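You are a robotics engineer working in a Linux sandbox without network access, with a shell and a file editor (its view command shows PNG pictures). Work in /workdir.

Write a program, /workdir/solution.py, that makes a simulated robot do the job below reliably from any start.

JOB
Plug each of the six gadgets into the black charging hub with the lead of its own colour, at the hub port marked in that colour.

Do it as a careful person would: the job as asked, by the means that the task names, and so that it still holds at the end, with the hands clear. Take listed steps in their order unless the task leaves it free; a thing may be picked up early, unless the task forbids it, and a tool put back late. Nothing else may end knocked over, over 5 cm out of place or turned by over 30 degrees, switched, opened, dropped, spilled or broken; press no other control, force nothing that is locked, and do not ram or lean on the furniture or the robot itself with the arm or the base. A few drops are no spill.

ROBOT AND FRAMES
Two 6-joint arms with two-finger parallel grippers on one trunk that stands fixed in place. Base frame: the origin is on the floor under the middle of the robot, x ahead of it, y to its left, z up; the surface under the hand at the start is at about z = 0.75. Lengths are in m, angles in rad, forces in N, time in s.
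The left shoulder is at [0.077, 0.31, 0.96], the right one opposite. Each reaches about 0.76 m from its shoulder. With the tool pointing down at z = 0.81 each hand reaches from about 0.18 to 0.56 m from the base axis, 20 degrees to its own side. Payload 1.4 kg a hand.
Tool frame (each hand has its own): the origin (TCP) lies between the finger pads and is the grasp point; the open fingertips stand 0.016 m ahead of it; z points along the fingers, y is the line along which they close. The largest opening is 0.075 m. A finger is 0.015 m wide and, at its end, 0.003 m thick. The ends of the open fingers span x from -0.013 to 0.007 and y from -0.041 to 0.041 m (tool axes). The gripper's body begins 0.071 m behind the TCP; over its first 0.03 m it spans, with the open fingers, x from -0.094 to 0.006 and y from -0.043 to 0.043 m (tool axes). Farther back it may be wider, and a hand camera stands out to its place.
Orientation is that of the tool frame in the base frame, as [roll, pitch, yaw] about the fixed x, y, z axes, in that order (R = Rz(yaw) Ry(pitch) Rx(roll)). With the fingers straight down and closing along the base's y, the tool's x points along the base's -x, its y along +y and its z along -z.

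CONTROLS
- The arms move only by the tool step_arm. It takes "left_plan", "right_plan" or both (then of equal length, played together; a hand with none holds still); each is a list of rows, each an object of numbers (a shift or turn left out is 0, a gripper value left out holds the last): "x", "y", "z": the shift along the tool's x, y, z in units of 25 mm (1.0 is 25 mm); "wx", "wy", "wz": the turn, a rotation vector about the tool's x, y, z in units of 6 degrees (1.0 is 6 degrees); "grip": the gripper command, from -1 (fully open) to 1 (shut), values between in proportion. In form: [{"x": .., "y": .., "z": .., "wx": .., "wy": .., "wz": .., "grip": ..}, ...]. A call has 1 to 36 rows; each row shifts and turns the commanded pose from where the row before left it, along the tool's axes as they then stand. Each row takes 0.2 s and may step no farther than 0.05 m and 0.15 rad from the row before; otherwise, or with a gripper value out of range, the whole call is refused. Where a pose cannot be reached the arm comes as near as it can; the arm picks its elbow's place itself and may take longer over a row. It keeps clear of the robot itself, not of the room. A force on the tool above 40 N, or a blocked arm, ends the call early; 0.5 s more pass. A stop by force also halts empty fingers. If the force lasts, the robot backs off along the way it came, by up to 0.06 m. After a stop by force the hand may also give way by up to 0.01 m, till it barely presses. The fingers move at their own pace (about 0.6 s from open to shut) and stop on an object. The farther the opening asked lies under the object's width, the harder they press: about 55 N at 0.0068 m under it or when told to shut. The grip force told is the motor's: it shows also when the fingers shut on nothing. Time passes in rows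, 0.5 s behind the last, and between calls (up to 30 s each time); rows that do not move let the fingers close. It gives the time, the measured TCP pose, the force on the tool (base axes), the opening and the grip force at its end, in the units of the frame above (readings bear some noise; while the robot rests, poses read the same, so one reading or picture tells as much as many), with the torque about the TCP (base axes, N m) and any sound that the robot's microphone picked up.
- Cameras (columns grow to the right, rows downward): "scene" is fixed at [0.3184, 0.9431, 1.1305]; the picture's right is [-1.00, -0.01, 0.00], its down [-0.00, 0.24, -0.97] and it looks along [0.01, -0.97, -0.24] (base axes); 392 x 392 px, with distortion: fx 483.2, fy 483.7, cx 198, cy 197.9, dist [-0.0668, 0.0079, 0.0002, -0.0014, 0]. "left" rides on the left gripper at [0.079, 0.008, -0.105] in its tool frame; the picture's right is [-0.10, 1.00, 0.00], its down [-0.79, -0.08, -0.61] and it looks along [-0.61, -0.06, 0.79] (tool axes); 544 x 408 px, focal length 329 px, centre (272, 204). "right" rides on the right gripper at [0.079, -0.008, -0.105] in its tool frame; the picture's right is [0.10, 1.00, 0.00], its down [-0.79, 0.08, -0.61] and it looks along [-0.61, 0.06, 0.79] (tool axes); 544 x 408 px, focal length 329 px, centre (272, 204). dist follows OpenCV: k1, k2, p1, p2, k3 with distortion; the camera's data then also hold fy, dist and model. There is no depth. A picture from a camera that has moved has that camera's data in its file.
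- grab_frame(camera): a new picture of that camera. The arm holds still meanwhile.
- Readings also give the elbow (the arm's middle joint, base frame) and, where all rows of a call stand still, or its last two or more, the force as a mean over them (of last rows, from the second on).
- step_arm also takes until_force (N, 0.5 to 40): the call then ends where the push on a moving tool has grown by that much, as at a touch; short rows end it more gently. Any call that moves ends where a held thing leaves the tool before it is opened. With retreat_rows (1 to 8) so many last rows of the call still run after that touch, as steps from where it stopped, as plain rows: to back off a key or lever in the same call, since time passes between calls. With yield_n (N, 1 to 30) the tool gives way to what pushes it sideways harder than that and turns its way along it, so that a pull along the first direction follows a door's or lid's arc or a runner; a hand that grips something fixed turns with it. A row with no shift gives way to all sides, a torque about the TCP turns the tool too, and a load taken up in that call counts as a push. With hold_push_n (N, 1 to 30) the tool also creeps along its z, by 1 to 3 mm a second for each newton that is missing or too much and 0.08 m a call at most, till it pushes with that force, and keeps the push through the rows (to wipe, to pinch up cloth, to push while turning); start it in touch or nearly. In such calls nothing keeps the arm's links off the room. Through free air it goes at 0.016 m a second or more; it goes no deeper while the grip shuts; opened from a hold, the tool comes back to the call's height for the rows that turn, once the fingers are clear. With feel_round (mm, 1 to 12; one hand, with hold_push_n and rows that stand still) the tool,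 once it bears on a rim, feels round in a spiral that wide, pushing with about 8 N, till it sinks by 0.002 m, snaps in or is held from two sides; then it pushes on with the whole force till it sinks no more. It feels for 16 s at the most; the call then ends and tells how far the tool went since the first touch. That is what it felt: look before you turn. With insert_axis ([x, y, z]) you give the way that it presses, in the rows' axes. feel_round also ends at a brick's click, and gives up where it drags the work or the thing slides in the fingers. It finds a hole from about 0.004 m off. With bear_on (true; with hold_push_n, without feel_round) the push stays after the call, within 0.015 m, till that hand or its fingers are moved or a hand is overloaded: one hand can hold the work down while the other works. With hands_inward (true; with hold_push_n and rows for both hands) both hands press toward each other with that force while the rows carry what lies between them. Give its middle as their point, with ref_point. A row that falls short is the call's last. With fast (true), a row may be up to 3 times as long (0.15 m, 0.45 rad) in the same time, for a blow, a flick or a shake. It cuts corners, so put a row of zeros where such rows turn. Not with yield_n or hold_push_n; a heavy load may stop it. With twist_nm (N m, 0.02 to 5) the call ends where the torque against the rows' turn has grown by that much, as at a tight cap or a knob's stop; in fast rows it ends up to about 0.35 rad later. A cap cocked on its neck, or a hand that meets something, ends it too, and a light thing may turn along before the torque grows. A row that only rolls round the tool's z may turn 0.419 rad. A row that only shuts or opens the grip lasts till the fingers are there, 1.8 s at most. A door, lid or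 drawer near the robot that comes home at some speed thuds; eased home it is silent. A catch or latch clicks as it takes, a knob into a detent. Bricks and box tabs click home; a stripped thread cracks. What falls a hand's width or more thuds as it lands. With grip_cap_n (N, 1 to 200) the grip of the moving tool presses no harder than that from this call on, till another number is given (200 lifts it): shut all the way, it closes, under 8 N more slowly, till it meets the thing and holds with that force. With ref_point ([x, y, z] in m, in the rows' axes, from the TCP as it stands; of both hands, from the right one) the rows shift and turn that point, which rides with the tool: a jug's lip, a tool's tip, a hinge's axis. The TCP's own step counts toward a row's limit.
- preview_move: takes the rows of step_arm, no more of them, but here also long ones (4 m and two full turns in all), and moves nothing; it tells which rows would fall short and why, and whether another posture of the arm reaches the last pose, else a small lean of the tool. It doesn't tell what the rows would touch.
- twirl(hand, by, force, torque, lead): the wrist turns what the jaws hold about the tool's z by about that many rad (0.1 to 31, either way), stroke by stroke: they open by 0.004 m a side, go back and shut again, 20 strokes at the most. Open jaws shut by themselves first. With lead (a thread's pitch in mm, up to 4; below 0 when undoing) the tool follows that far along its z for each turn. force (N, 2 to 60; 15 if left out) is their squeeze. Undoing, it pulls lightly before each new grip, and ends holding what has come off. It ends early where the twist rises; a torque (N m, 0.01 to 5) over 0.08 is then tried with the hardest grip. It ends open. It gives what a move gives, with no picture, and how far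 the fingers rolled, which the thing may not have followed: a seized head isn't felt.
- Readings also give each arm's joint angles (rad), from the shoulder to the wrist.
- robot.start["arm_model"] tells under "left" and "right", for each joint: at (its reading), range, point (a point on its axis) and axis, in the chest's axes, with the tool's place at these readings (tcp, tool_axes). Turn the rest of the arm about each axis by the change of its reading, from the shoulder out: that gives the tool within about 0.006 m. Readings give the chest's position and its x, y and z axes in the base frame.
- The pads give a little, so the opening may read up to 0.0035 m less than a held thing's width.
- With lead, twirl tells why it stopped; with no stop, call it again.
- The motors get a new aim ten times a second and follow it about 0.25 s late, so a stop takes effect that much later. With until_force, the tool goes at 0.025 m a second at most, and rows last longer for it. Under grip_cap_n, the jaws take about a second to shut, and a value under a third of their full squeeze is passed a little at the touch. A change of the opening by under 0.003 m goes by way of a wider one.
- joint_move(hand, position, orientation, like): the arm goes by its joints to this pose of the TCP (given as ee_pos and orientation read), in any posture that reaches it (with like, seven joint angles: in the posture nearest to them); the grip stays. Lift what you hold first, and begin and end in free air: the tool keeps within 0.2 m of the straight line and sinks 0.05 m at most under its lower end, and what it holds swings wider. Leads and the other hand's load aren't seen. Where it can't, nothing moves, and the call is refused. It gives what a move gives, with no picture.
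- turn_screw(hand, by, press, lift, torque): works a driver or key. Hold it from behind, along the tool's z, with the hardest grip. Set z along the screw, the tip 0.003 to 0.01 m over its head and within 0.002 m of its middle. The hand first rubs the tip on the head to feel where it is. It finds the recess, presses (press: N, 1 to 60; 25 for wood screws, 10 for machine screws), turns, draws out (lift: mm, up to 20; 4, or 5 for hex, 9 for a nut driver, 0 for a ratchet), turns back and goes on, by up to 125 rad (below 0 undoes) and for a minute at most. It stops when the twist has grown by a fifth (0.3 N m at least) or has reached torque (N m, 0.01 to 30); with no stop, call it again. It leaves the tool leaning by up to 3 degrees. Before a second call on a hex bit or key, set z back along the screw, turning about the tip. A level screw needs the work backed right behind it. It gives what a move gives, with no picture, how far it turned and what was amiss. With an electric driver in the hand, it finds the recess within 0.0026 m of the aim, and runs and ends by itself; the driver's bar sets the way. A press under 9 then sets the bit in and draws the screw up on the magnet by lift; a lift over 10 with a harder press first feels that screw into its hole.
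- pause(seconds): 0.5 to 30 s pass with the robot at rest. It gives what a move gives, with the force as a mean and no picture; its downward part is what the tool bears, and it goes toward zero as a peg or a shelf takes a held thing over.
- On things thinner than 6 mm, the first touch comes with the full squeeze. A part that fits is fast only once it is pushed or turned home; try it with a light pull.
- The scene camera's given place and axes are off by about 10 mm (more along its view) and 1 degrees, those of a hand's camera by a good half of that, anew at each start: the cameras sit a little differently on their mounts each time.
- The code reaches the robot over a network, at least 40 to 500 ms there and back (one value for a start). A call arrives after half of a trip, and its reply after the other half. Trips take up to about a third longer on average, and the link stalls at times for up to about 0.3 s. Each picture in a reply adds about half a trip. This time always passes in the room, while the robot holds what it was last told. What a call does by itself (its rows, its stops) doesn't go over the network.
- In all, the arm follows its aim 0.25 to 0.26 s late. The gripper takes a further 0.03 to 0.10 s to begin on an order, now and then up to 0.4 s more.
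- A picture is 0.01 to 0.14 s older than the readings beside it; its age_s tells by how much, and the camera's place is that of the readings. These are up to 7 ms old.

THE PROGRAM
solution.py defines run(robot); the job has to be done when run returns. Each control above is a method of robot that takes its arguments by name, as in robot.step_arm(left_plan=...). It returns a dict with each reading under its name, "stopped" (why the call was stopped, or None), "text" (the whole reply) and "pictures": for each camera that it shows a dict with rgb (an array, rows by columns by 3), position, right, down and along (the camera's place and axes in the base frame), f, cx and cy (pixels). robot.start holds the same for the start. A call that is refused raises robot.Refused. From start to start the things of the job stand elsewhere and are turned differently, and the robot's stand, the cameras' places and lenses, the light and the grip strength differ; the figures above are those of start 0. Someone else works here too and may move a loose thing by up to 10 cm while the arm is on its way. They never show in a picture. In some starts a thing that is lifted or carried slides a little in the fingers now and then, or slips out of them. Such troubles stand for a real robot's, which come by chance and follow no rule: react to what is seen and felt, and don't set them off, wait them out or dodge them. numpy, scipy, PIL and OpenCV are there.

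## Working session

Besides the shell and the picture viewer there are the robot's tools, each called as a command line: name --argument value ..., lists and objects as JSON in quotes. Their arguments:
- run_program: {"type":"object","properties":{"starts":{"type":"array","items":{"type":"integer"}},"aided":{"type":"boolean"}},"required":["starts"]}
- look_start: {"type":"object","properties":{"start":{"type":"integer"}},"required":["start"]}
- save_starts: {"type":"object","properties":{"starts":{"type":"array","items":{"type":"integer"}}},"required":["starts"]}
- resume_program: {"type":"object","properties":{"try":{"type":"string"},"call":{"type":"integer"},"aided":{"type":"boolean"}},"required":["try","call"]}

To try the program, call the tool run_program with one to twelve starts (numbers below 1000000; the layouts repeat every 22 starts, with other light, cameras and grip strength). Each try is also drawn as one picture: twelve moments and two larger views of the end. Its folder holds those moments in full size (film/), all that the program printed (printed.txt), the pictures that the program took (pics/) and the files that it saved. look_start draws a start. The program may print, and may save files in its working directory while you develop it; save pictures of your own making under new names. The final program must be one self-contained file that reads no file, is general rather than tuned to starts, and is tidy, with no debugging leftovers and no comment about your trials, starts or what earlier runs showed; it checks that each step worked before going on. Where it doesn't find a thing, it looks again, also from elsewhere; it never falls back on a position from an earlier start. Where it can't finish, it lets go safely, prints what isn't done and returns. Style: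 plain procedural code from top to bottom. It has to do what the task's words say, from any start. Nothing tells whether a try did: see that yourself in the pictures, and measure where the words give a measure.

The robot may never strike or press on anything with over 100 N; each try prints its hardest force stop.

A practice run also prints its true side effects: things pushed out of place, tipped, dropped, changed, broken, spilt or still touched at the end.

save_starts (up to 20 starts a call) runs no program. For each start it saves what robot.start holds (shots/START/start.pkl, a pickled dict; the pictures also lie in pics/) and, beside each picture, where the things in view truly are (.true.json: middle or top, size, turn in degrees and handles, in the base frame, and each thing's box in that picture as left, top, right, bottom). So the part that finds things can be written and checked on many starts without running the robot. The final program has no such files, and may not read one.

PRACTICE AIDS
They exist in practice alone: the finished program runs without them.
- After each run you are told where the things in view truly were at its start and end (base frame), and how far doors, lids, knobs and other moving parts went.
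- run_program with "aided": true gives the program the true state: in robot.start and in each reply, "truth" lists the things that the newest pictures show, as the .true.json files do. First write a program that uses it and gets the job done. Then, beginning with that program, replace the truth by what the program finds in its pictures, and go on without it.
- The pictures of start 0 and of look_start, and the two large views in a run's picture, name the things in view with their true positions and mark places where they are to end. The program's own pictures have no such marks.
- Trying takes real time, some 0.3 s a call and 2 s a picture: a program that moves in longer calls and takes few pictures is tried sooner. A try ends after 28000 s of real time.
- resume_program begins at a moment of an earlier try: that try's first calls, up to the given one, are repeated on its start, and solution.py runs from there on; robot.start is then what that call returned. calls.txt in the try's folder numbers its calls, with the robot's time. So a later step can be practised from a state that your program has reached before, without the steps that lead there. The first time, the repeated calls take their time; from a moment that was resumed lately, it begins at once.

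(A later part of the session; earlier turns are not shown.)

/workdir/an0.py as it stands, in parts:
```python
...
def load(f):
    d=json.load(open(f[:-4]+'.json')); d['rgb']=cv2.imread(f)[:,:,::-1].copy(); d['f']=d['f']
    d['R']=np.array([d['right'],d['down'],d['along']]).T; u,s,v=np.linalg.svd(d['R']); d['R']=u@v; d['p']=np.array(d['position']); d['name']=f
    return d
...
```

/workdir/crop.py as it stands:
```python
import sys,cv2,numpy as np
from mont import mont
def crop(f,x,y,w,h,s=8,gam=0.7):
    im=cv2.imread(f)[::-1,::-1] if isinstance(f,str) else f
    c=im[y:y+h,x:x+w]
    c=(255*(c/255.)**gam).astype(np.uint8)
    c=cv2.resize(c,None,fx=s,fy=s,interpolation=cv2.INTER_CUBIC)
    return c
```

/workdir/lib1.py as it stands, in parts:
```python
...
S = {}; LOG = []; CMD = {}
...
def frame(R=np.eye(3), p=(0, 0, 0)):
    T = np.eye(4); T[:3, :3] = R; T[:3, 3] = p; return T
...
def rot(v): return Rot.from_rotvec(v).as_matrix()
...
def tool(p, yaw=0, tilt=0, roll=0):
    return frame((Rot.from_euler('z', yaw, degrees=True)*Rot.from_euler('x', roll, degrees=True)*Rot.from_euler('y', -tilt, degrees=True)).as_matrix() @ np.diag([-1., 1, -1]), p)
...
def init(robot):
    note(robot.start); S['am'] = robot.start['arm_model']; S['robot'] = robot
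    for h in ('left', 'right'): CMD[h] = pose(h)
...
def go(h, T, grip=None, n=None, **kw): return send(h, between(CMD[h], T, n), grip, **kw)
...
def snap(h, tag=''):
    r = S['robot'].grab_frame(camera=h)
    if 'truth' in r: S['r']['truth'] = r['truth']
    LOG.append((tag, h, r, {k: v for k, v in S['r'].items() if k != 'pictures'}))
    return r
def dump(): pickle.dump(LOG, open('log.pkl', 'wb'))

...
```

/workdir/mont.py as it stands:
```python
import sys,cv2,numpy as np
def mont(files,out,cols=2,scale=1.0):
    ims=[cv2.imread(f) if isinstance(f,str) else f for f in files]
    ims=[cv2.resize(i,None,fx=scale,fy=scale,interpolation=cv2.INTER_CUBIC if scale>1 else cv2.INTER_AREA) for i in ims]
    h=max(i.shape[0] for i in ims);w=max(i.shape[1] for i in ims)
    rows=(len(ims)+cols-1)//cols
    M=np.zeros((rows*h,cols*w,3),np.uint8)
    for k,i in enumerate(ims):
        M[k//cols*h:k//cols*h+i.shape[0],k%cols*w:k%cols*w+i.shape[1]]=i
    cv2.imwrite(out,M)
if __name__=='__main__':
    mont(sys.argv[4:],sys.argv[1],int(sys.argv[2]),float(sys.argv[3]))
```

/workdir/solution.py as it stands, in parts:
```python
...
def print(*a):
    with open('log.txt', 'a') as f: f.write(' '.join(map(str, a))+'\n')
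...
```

View /workdir/v/a.png

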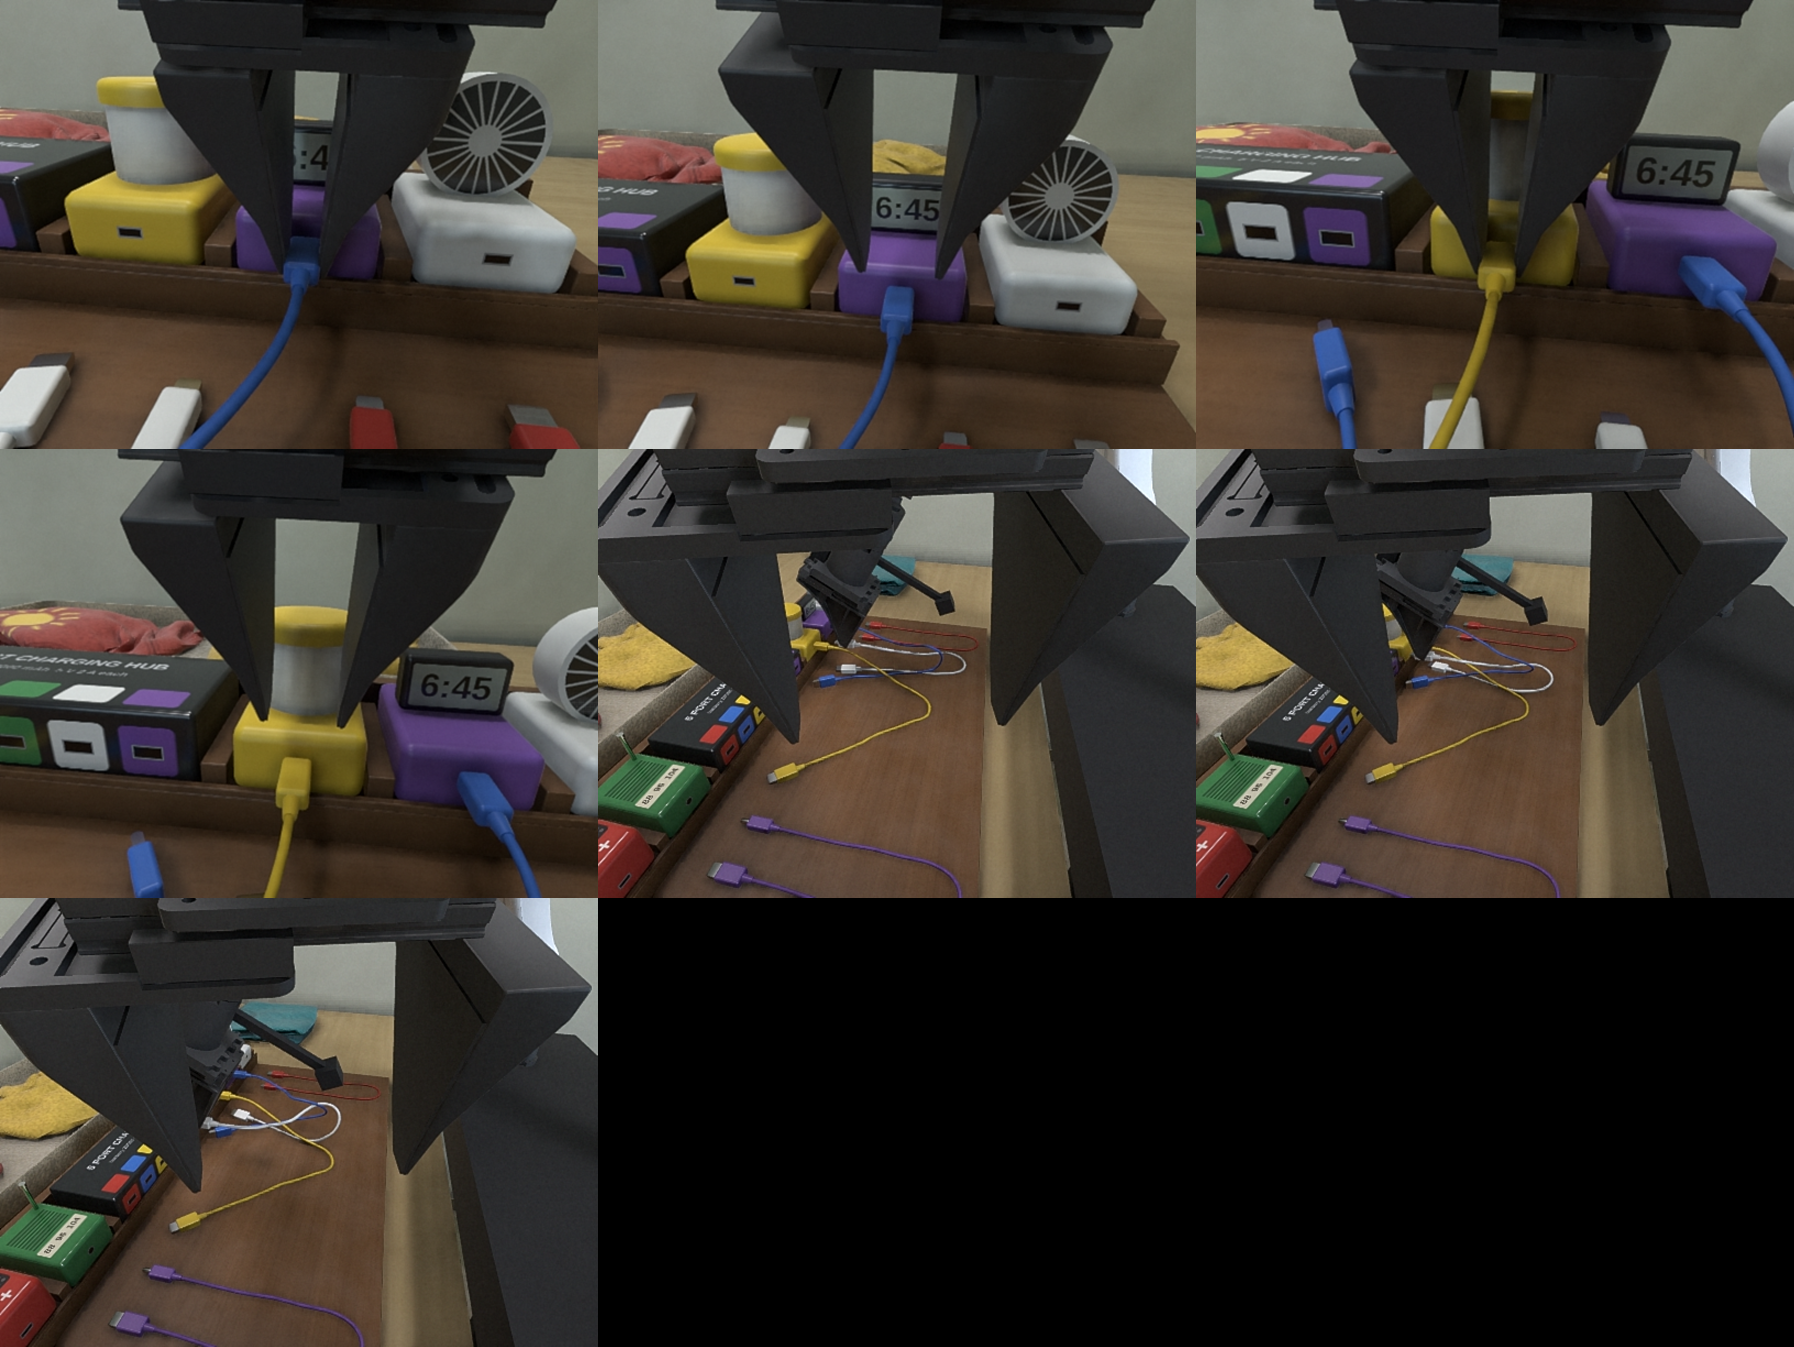

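```bash
cd /workdir && ls && cat lib1.py && ls runs && ls shots/0 shots/0/pics
```

```text
an0.py
an1.py
an2.py
an3.py
ba0.py
crop.py
kin.py
lib0.py
lib1.py
mc.py
mont.py
mr.py
pics
plot.py
runs
shots
solution.py
start0
v
import numpy as np, cv2, time, pickle, os
from scipy.spatial.transform import Rotation as Rot
np.set_printoptions(precision=4, suppress=True, linewidth=200)
def print(*a):
    with open('log.txt', 'a') as f: f.write(' '.join(map(str, a))+'\n')
S = {}; LOG = []; CMD = {}
IDX = [0, 1, 3, 4, 5, 6]
KJ = np.array([80, 80, 80, 10, 10, 10.])
def frame(R=np.eye(3), p=(0, 0, 0)):
    T = np.eye(4); T[:3, :3] = R; T[:3, 3] = p; return T
inv = np.linalg.inv
def rot(v): return Rot.from_rotvec(v).as_matrix()
def rotvec(R): return Rot.from_matrix(R).as_rotvec()
def note(r): S['r'] = r; return r
def pose(h): return frame(Rot.from_euler('xyz', S['r'][h+'_orientation']).as_matrix(), S['r'][h+'_ee_pos'])
def joints(h): return np.array(S['r'][h+'_joint angles'])[IDX]
def tool(p, yaw=0, tilt=0, roll=0):
    return frame((Rot.from_euler('z', yaw, degrees=True)*Rot.from_euler('x', roll, degrees=True)*Rot.from_euler('y', -tilt, degrees=True)).as_matrix() @ np.diag([-1., 1, -1]), p)
def shift(T, d): return frame(p=d) @ T
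def init(robot):
    note(robot.start); S['am'] = robot.start['arm_model']; S['robot'] = robot
    for h in ('left', 'right'): CMD[h] = pose(h)
def fk(h, q):
    m = S['am'][h]; T = frame(p=[0, 0, .96]); pts = []; axes = []
    for j, a in zip(IDX, q):
        p, ax = np.array(m['point'][j]), np.array(m['axis'][j])
        pts.append(T[:3, :3] @ p+T[:3, 3]); axes.append(T[:3, :3] @ ax)
        Q = rot(ax*(a-m['at'][j])); T = T @ frame(Q, p-Q @ p)
    T = T @ frame(rot(rotvec(np.array(m['tool_axes']).T)), m['tcp'])
    return T, np.c_[np.cross(axes, T[:3, 3]-np.array(pts)), axes].T
def diff(A, B): return np.r_[A[:3, 3]-B[:3, 3], rotvec(A[:3, :3] @ B[:3, :3].T)]
def ik(h, T):
    q = joints(h)
    for k in range(20):
        A, J = fk(h, q); e = diff(T, A)
        if np.abs(e).max() < 1e-6: break
        q = q+np.clip(np.linalg.solve(J.T @ J+1e-6*np.eye(6), J.T @ e), -.3, .3)
    return q
def loaded(h, T, F):
    q = ik(h, T); J = fk(h, q)[1]
    return fk(h, q+J[:3].T @ np.array(F, float)/KJ)[0]
def between(A, B, n=None, step=0.03, turn=0.12):
    d = diff(B, A); n = n or max(1, int(np.ceil(max(np.linalg.norm(d[:3])/step, np.linalg.norm(d[3:])/turn))))
    return [frame(rot(d[3:]*k/n) @ A[:3, :3], A[:3, 3]+d[:3]*k/n) for k in range(1, n+1)]
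def torows(h, path, grip=None):
    out = []
    for T in path:
        D = inv(CMD[h]) @ T; CMD[h] = T
        row = dict(zip(('x', 'y', 'z', 'wx', 'wy', 'wz'), map(float, np.r_[D[:3, 3]/0.025, np.degrees(rotvec(D[:3, :3]))/6])))
        if grip is not None: row['grip'] = 1-2*grip/0.075
        out.append(row)
    return out
def send(h, path, grip=None, **kw):
    r = note(S['robot'].step_arm(**{h+'_plan': torows(h, path, grip)}, **kw))
    extra = [l for l in r['text'].split('\n') if 'reach' in l or not l.startswith(('clock', 'left', 'right', 'chest'))]
    if extra: print('    ', extra)
    if r['stopped'] or 'out of reach' in r['text']: CMD[h] = pose(h)
    return r
def go(h, T, grip=None, n=None, **kw): return send(h, between(CMD[h], T, n), grip, **kw)
def tr(name):
    for t in S['r'].get('truth', []):
        if t['name'] == name: return t
def show(h, tag='', name=None):
    r = S['r']; t = tr(name)
    print(tag, r['clock'], 'p', r[h+'_ee_pos'], 'o', r[h+'_orientation'], 'F', r[h+'_contact_force'], r[h+'_grip_width'], t and [t.get(k) for k in ('centre', 'yaw', 'tilt')])
def snap(h, tag=''):
    r = S['robot'].grab_frame(camera=h)
    if 'truth' in r: S['r']['truth'] = r['truth']
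    LOG.append((tag, h, r, {k: v for k, v in S['r'].items() if k != 'pictures'}))
    return r
def dump(): pickle.dump(LOG, open('log.pkl', 'wb'))

def servo(h,N,goal,n=5):
    for k in range(n):
        e=np.array(goal)-tr(N)['centre']
        if np.abs(e[1:]).max()<0.0007 and abs(e[0])<0.002: break
        go(h,shift(CMD[h],e),n=max(2,int(np.linalg.norm(e)/0.015)))
def allp(c='rwb'):
    print('     ',[(t['name'][:-5],t['centre'],t['yaw'],t.get('tilt')) for t in S['r']['truth'] if 'plug' in t['name'] and t['name'][0] in c])
002_start1
004_start0
005_start0
005_start22
006_start0
007_start0
008_start0
009_start0
010_start0
011_start0
shots/0:
pics
start.pkl

shots/0/pics:
000_left.json
000_left.png
000_left.true.json
000_right.json
000_right.png
000_right.true.json
000_scene.json
000_scene.png
000_scene.true.json
```

View /workdir/start0/pics/000_scene.png

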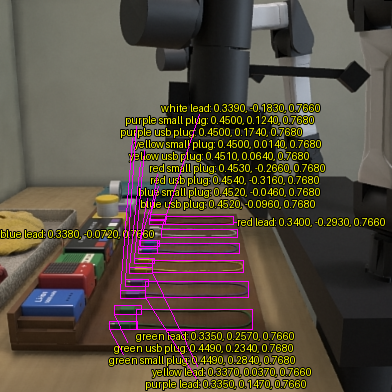

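View /workdir/start0/pics/000_right.png

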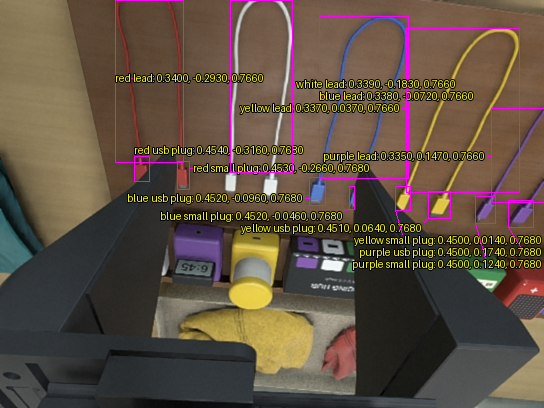

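```bash
cd /workdir && for d in runs/*; do echo $d $(ls $d/pics | grep png | wc -l); done; cat mr.py; cat mc.py; cat solution.py | tail -70; cat shots/0/pics/000_right.json; python3 -c "
import pickle
s=pickle.load(open('shots/0/start.pkl','rb'))
print(s.keys()); print(s['arm_model']['right'])"
```

```text
runs/002_start1 3
runs/004_start0 23
runs/005_start0 64
runs/005_start22 64
runs/006_start0 13
runs/007_start0 23
runs/008_start0 18
runs/009_start0 14
runs/010_start0 14
runs/011_start0 10
import sys,cv2
from mont import mont
mont([cv2.imread(f)[::-1,::-1].copy() for f in sys.argv[4:]],sys.argv[1],int(sys.argv[2]),float(sys.argv[3]))
import sys
from crop import *
x,y,w,h,s,cols=[float(a) if '.' in a else int(a) for a in sys.argv[1].split(',')]
ims=[]
for f in sys.argv[2:]:
    c=crop(f,x,y,w,h,s).copy(); cv2.putText(c,f.split('/')[-1][:-4],(3,14),0,0.5,(0,255,255),1); ims.append(c)
mont(ims,'v/a.png',cols,1.0)
        if np.abs(e).max() < 1e-6: break
        q = q+np.clip(np.linalg.solve(J.T @ J+1e-6*np.eye(6), J.T @ e), -.3, .3)
    return q
def loaded(h, T, F):
    q = ik(h, T); J = fk(h, q)[1]
    return fk(h, q+J[:3].T @ np.array(F, float)/KJ)[0]
def between(A, B, n=None, step=0.03, turn=0.12):
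    d = diff(B, A); n = n or max(1, int(np.ceil(max(np.linalg.norm(d[:3])/step, np.linalg.norm(d[3:])/turn))))
    return [frame(rot(d[3:]*k/n) @ A[:3, :3], A[:3, 3]+d[:3]*k/n) for k in range(1, n+1)]
def torows(h, path, grip=None):
    out = []
    for T in path:
        D = inv(CMD[h]) @ T; CMD[h] = T
        row = dict(zip(('x', 'y', 'z', 'wx', 'wy', 'wz'), map(float, np.r_[D[:3, 3]/0.025, np.degrees(rotvec(D[:3, :3]))/6])))
        if grip is not None: row['grip'] = 1-2*grip/0.075
        out.append(row)
    return out
def send(h, path, grip=None, **kw):
    r = note(S['robot'].step_arm(**{h+'_plan': torows(h, path, grip)}, **kw))
    extra = [l for l in r['text'].split('\n') if 'reach' in l or not l.startswith(('clock', 'left', 'right', 'chest'))]
    if extra: print('    ', extra)
    if r['stopped'] or 'out of reach' in r['text']: CMD[h] = pose(h)
    return r
def go(h, T, grip=None, n=None, **kw): return send(h, between(CMD[h], T, n), grip, **kw)
def tr(name):
    for t in S['r'].get('truth', []):
        if t['name'] == name: return t
def show(h, tag='', name=None):
    r = S['r']; t = tr(name)
    print(tag, r['clock'], 'p', r[h+'_ee_pos'], 'o', r[h+'_orientation'], 'F', r[h+'_contact_force'], r[h+'_grip_width'], t and [t.get(k) for k in ('centre', 'yaw', 'tilt')])
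def snap(h, tag=''):
    r = S['robot'].grab_frame(camera=h)
    if 'truth' in r: S['r']['truth'] = r['truth']
    LOG.append((tag, h, r, {k: v for k, v in S['r'].items() if k != 'pictures'}))
    return r
def dump(): pickle.dump(LOG, open('log.pkl', 'wb'))

def servo(h,N,goal,n=5):
    for k in range(n):
        e=np.array(goal)-tr(N)['centre']
        if np.abs(e[1:]).max()<0.0007 and abs(e[0])<0.002: break
        go(h,shift(CMD[h],e),n=max(2,int(np.linalg.norm(e)/0.015)))
def allp(c='rwb'):
    print('     ',[(t['name'][:-5],t['centre'],t['yaw'],t.get('tilt')) for t in S['r']['truth'] if 'plug' in t['name'] and t['name'][0] in c])
def grab(h,p,roll):
    go(h,tool([*p,0.83],0.7,30,roll),grip=0.035)
    go(h,shift(CMD[h],[0,0,-0.051]),n=6)
    go(h,CMD[h],grip=0)
    go(h,shift(CMD[h],[0.0,0,0.045]),n=4)
def ins(h,N,g):
    servo(h,N,g); show(h,'---',N)
    A=pose(h); B=shift(A,[0.011,0,0])
    for F in (0,3,6,9,11,13,15,17):
        r=go(h,loaded(h,B,[F,0,0]),n=2); show(h,f'push {F} {diff(CMD[h],pose(h))} {ik(h,CMD[h])-joints(h)}',N)
        if 'snap' in r['text'] or r['stopped']: break
    go(h,shift(pose(h),[-0.005,0,0]),n=3); show(h,'relax',N); snap(h)
    go(h,CMD[h],grip=0.025); show(h,'open',N)
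    go(h,shift(CMD[h],[-0.01,0,0.03]),n=3); show(h,'off',N); snap(h)
def run(robot):
    init(robot); h='right'
    grab(h,[0.438,-0.041],2.8)
    ins(h,'blue small plug',[0.492,-0.241,0.802])
    grab(h,[0.435,0.020],3.2)
    ins(h,'yellow small plug',[0.491,-0.166,0.802])
    go('left',tool([0.30,0.2,1.02],-75,15),grip=0.075)
    allp('rbyw')
    grab(h,[0.440,-0.202],2.)
    for k in range(3):
        go(h,shift(CMD[h],[0,0.07,0.02]),n=4); snap('left'); allp('rbyw')
    dump()
{"position": [0.2107, -0.1721, 1.1178], "right": [-0.0979, 0.9951, 0.0094], "down": [0.7853, 0.0713, 0.6151], "along": [0.6114, 0.0676, -0.7885], "f": 329.3, "cx": 272.0, "cy": 204.0, "age_s": 0.037}dict_keys(['stopped', 'text', 'clock', 'left_ee_pos', 'left_orientation', 'left_contact_force', 'left_moment', 'left_grip_width', 'left_gripper_force', 'left_joint angles', 'left_elbow', 'right_ee_pos', 'right_orientation', 'right_contact_force', 'right_moment', 'right_grip_width', 'right_gripper_force', 'right_joint angles', 'right_elbow', 'chest position', 'chest axes', 'pictures', 'arm_model'])
{'at': [0.4564, 0.1323, 0.0, 1.5516, 1.45142, 1.56259, 0.45588], 'range': [[-2.58309, 3.01942], [-1.53589, 2.05949], [0.0, 0.0], [0.03491, 3.05433], [-1.53589, 1.53589], [0.03491, 3.10669], [-2.05949, 2.05949]], 'point': [[0.06, -0.3, -0.0409], [0.0779, -0.2912, 0.0], [0.0779, -0.2912, 0.0], [0.1092, -0.2758, 0.2617], [0.3338, -0.1656, 0.2937], [0.3697, -0.148, 0.2199], [0.3343, -0.165, 0.1844]], 'axis': [[0.0, 0.0, 1.0], [-0.4407, 0.8976, 0.0], [0.0, 0.0, 0.0], [-0.4407, 0.8976, 0.0], [-0.4407, 0.8976, 0.0], [-0.8976, -0.4407, -0.0063], [0.0021, 0.0102, -0.9999]], 'slides': [False, False, False, False, False, False, False], 'tcp': [0.2906, -0.1637, 0.0533], 'tool_axes': [[-1.0, -0.0006, -0.0021], [-0.0006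, 0.9999, 0.0102], [0.0021, 0.0102, -0.9999]]}
```

```bash
cd /workdir && ls runs/011_start0/pics runs/011_start0/film runs/007_start0/pics | grep png | tr '\n' ' '; python3 mr.py v/a.png 3 1.0 $(ls runs/007_start0/pics/*right.png | head -9)
```

```text
022_left.png 026_right.png 028_right.png 030_right.png 032_right.png 033_right.png 034_left.png 037_right.png 038_left.png 040_right.png 041_left.png 044_right.png 045_left.png 047_right.png 048_left.png 050_right.png 051_left.png 054_right.png 055_left.png 057_right.png 058_left.png 060_right.png 061_left.png 00_0s.png 01_6s.png 02_12s.png 03_17s.png 04_22s.png 05_28s.png 06_41s.png 07_47s.png 08_53s.png 09_59s.png 10_64s.png 11_64s.png 000_left.png 000_right.png 000_scene.png 020_right.png 023_right.png 043_right.png 046_right.png 055_left.png 057_left.png 060_left.png 
```

View /workdir/v/a.png

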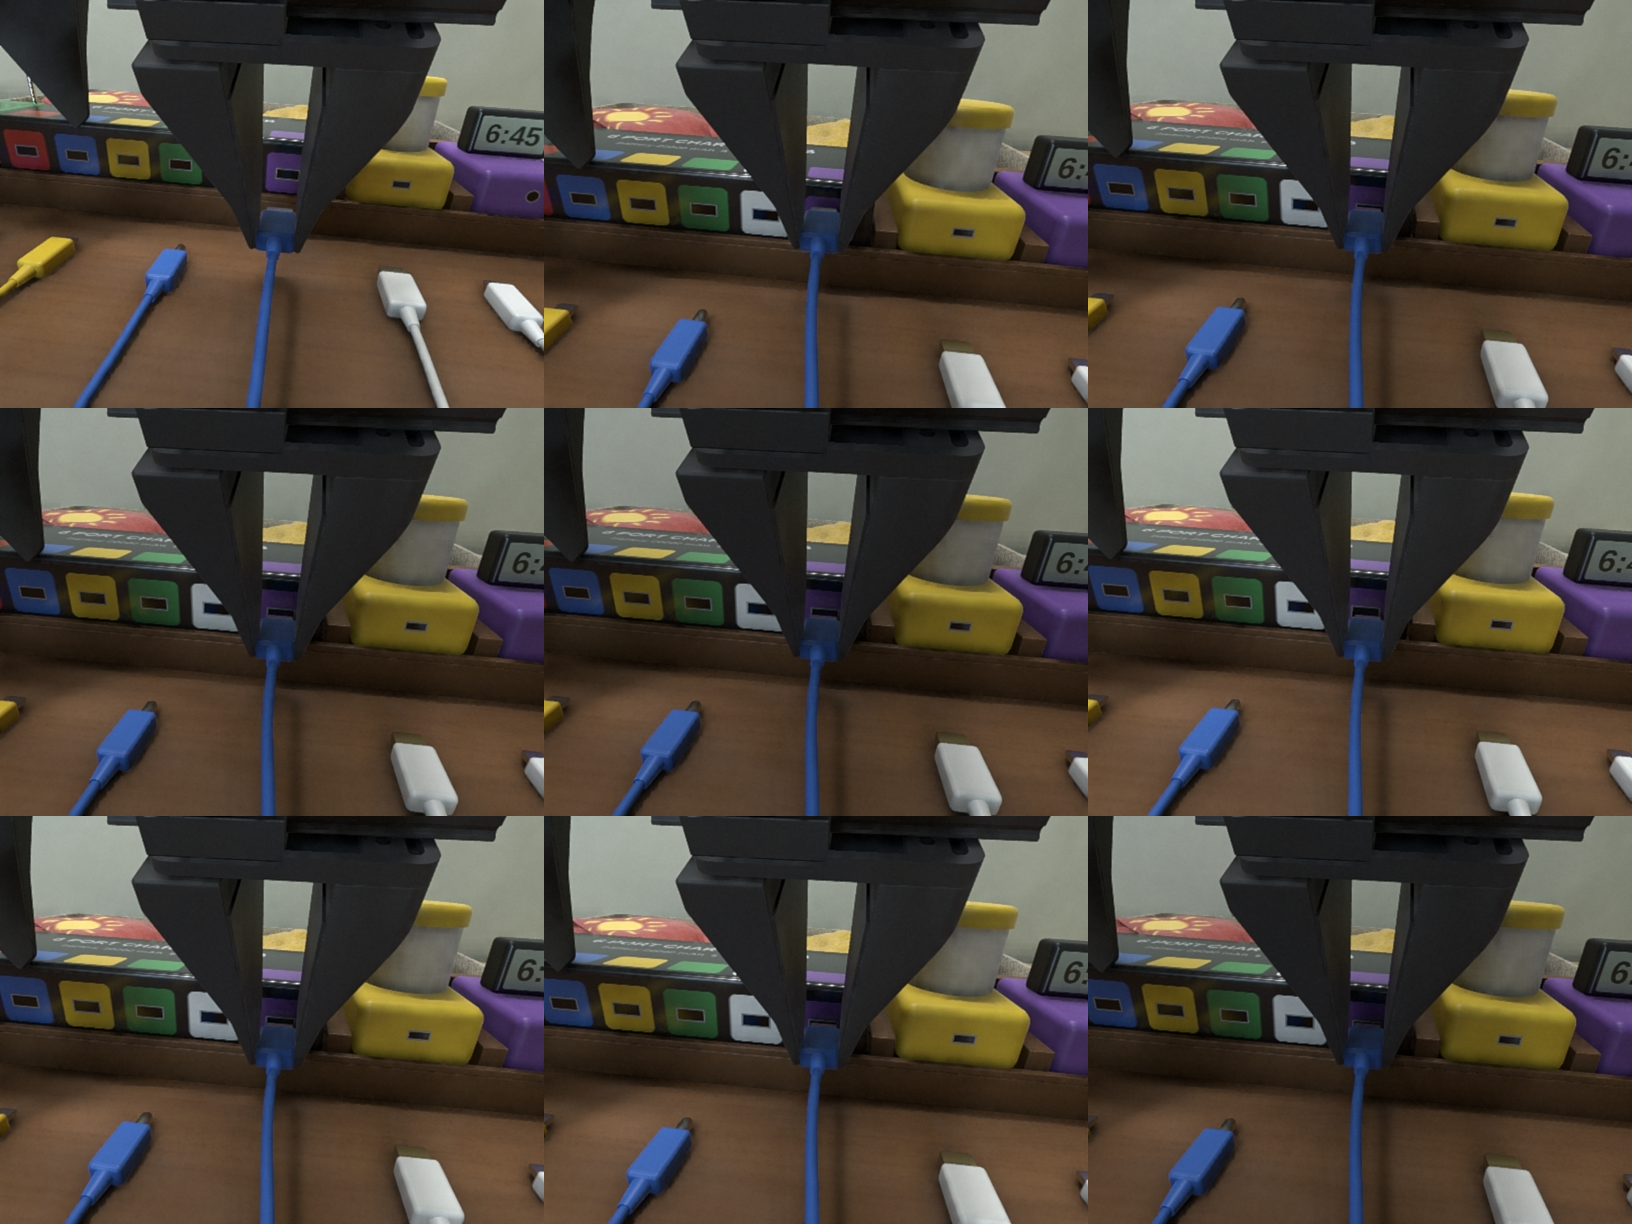

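```bash
cd /workdir && python3 mr.py v/a.png 3 1.0 runs/011_start0/pics/0{55,57,60}_left.png runs/011_start0/pics/0{20,23,46}_right.png; python3 -c "
import cv2
print(cv2.imread('runs/011_start0/film.png').shape, cv2.imread('runs/011_start0/film/11_64s.png').shape)"
```

```text
(1000, 1280, 3) (400, 640, 3)
```

View /workdir/v/a.png

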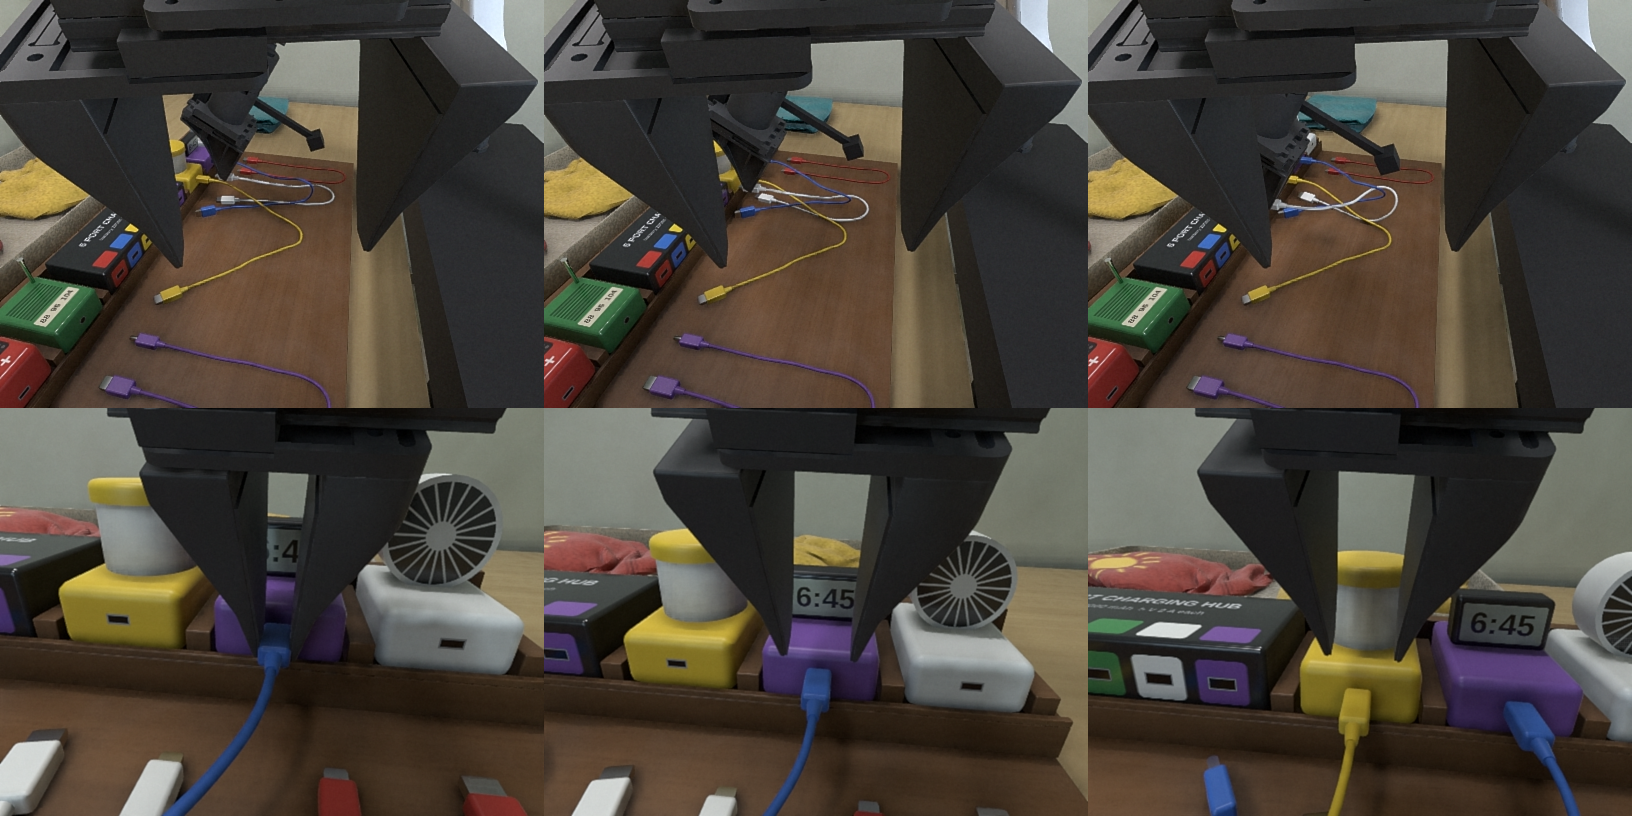

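View /workdir/runs/011_start0/film.png

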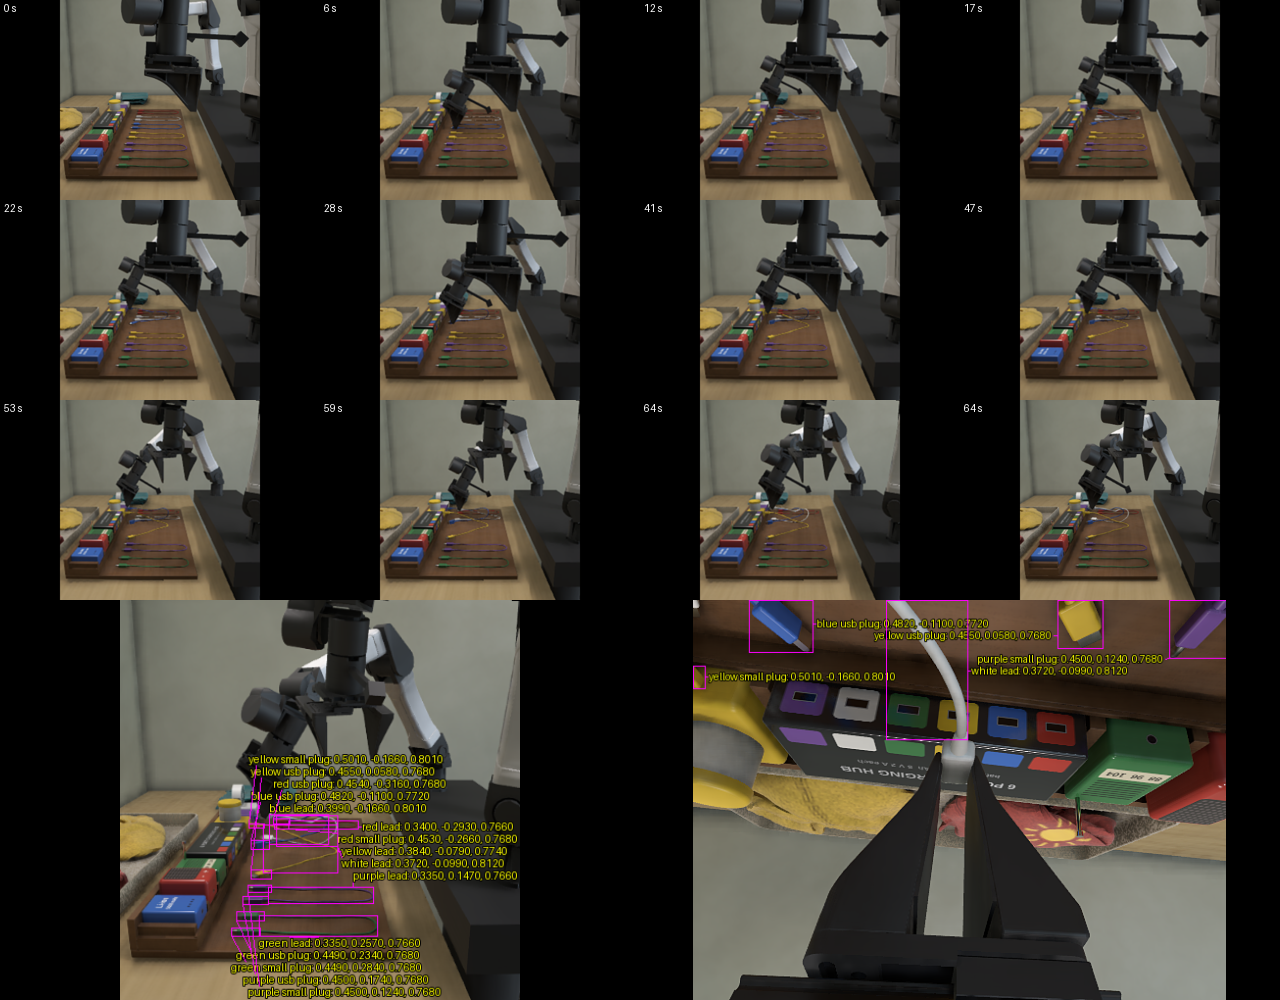

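```bash
cd /workdir && cat an0.py | head -80; cat shots/0/pics/000_right.true.json | head -c 900
```

```text
import numpy as np, cv2, pickle, json, glob
from scipy.spatial.transform import Rotation as Rot
from scipy.optimize import least_squares
from scipy import ndimage
np.set_printoptions(precision=4, suppress=True, linewidth=200)
def load(f):
    d=json.load(open(f[:-4]+'.json')); d['rgb']=cv2.imread(f)[:,:,::-1].copy(); d['f']=d['f']
    d['R']=np.array([d['right'],d['down'],d['along']]).T; u,s,v=np.linalg.svd(d['R']); d['R']=u@v; d['p']=np.array(d['position']); d['name']=f
    return d
def proj(R,p,P,f=329.3):
    c=(P-p)@R
    return c[...,:2]/c[...,2:]*f+[271.5,203.5]
HUES={'red':(-15,13,.5),'yellow':(38,65,.55),'green':(90,170,.25),'blue':(200,240,.4),'purple':(250,305,.28)}
def masks(rgb):
    hsv=cv2.cvtColor(cv2.GaussianBlur(rgb.astype(np.float32)/255,(0,0),0.8),cv2.COLOR_RGB2HSV)
    h=(hsv[...,0]+30)%360-30; s=hsv[...,1]; v=hsv[...,2]
    M={c:(h>a)&(h<b)&(s>m)&(v>0.12) for c,(a,b,m) in HUES.items()}
    M['white']=(s<0.22)&(v>0.36)
    return M,v
def disk(n): return cv2.getStructuringElement(cv2.MORPH_ELLIPSE,(n,n))
def feats(rgb):
    M,v=masks(rgb); out=[]
    bg=cv2.morphologyEx(v,cv2.MORPH_CLOSE,disk(19))
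    n,lab,st,cen=cv2.connectedComponentsWithStats((v<0.6*bg).astype(np.uint8))
    for k in range(1,n):
        if not 20<st[k,4]<500 or st[k,2]>40 or st[k,3]>22: continue
        m=(lab==k).astype(np.uint8); ring=(cv2.dilate(m,disk(13))>0)&~(cv2.dilate(m,disk(9))>0)
        for c in M:
            if M[c][ring].mean()>0.9: out.append(('port',c,cen[k]))
    for c in M:
        m=cv2.morphologyEx(M[c].astype(np.uint8),cv2.MORPH_OPEN,disk(21))
        n,lab,st,cen=cv2.connectedComponentsWithStats(m)
        for k in range(1,n):
            if st[k,0]>1 and st[k,1]>1 and st[k,0]+st[k,2]<543 and st[k,4]<4000: out.append(('plug',c,cen[k]))
    return out
{"time_s": 0.0, "things": [{"name": "blue lead", "centre": [0.338, -0.072, 0.766], "corners": [[0.262, -0.053, 0.766], [0.264, -0.091, 0.766], [0.433, -0.097, 0.768], [0.433, -0.047, 0.768]], "top_z": 0.768, "box": [319, 16, 408, 178]}, {"name": "blue usb plug", "centre": [0.452, -0.096, 0.768], "size": [0.016, 0.009, 0.042], "yaw": -89.0, "tilt": 90, "foot_top_z": [0.764, 0.773], "box": [309, 177, 325, 205]}, {"name": "blue small plug", "centre": [0.452, -0.046, 0.768], "size": [0.012, 0.009, 0.042], "yaw": -89.0, "tilt": 90, "foot_top_z": [0.764, 0.773], "box": [349, 186, 354, 209]}, {"name": "red lead", "centre": [0.34, -0.293, 0.766], "corners": [[0.262, -0.277, 0.766], [0.264, -0.314, 0.766], [0.435, -0.317, 0.768], [0.435, -0.267, 0.768]], "top_z": 0.768, "box": [115, 0, 183, 162]}, {"name": "red usb plug", "centre": [0.454, -0.316, 0.768], "size": [0.016, 0.009, 0.042], "yaw": -89
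```

```bash
cd /workdir && cat lib1.py > solution.py && cat >> solution.py <<'EOF'
PY={'red usb':-.30,'red small':-.25,'white small':-.19,'white usb':-.14,'blue usb':-.08,'blue small':-.03,'yellow small':.03,'yellow usb':.08,'purple small':.14,'purple usb':.19,'green usb':.25,'green small':.30}
def board():
    A=np.array([[PY[t['name'][:-5]],*t['centre'][:2]] for t in S['r']['truth'] if 'plug' in t['name']])
    a,b=np.polyfit(A[:,0],A[:,1],1); c,d=np.polyfit(A[:,0],A[:,2],1)
    return frame(rot([0,0,np.arctan2(-a,c)]),[b,d,0.764])@frame(p=[0.063,0,0])
def run(robot):
    init(robot); B=board(); LOG.append(('B',B,S['am'],{k:v for k,v in robot.start.items()}))
    park={'left':tool([0.28,0.40,0.98],0,10),'right':tool([0.28,-0.40,0.98],0,10)}
    go('left',park['left'])
    for h,s in (('right',-1),('left',1)):
        go(h,tool([0.36,s*0.10,0.92],0,30),grip=0.075); snap(h,'first')
        go(h,CMD[h],grip=0.03); snap(h,'first')
        go(h,CMD[h],grip=0.0); snap(h,'first')
        y0=-s*0.06-B[1,3]; y1=s*0.28
        for k,y in enumerate(np.linspace(y0,y1,4)):
            go(h,B@tool([-0.08,y,0.115],0,30)); snap(h,'far')
        for k,y in enumerate(np.linspace(y1,y0+s*0.03,4)):
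            go(h,B@tool([-0.045,y,0.06],0,30)); snap(h,'near')
        go(h,B@tool([-0.07,s*0.1,0.11],30,30)); snap(h,'yaw')
        go(h,B@tool([-0.07,s*0.1,0.11],-30,30)); snap(h,'yaw')
        go(h,B@tool([-0.06,s*0.15,0.17],0,5)); snap(h,'top')
        go(h,park[h])
    dump()
EOF
```

```text
(no output)
```

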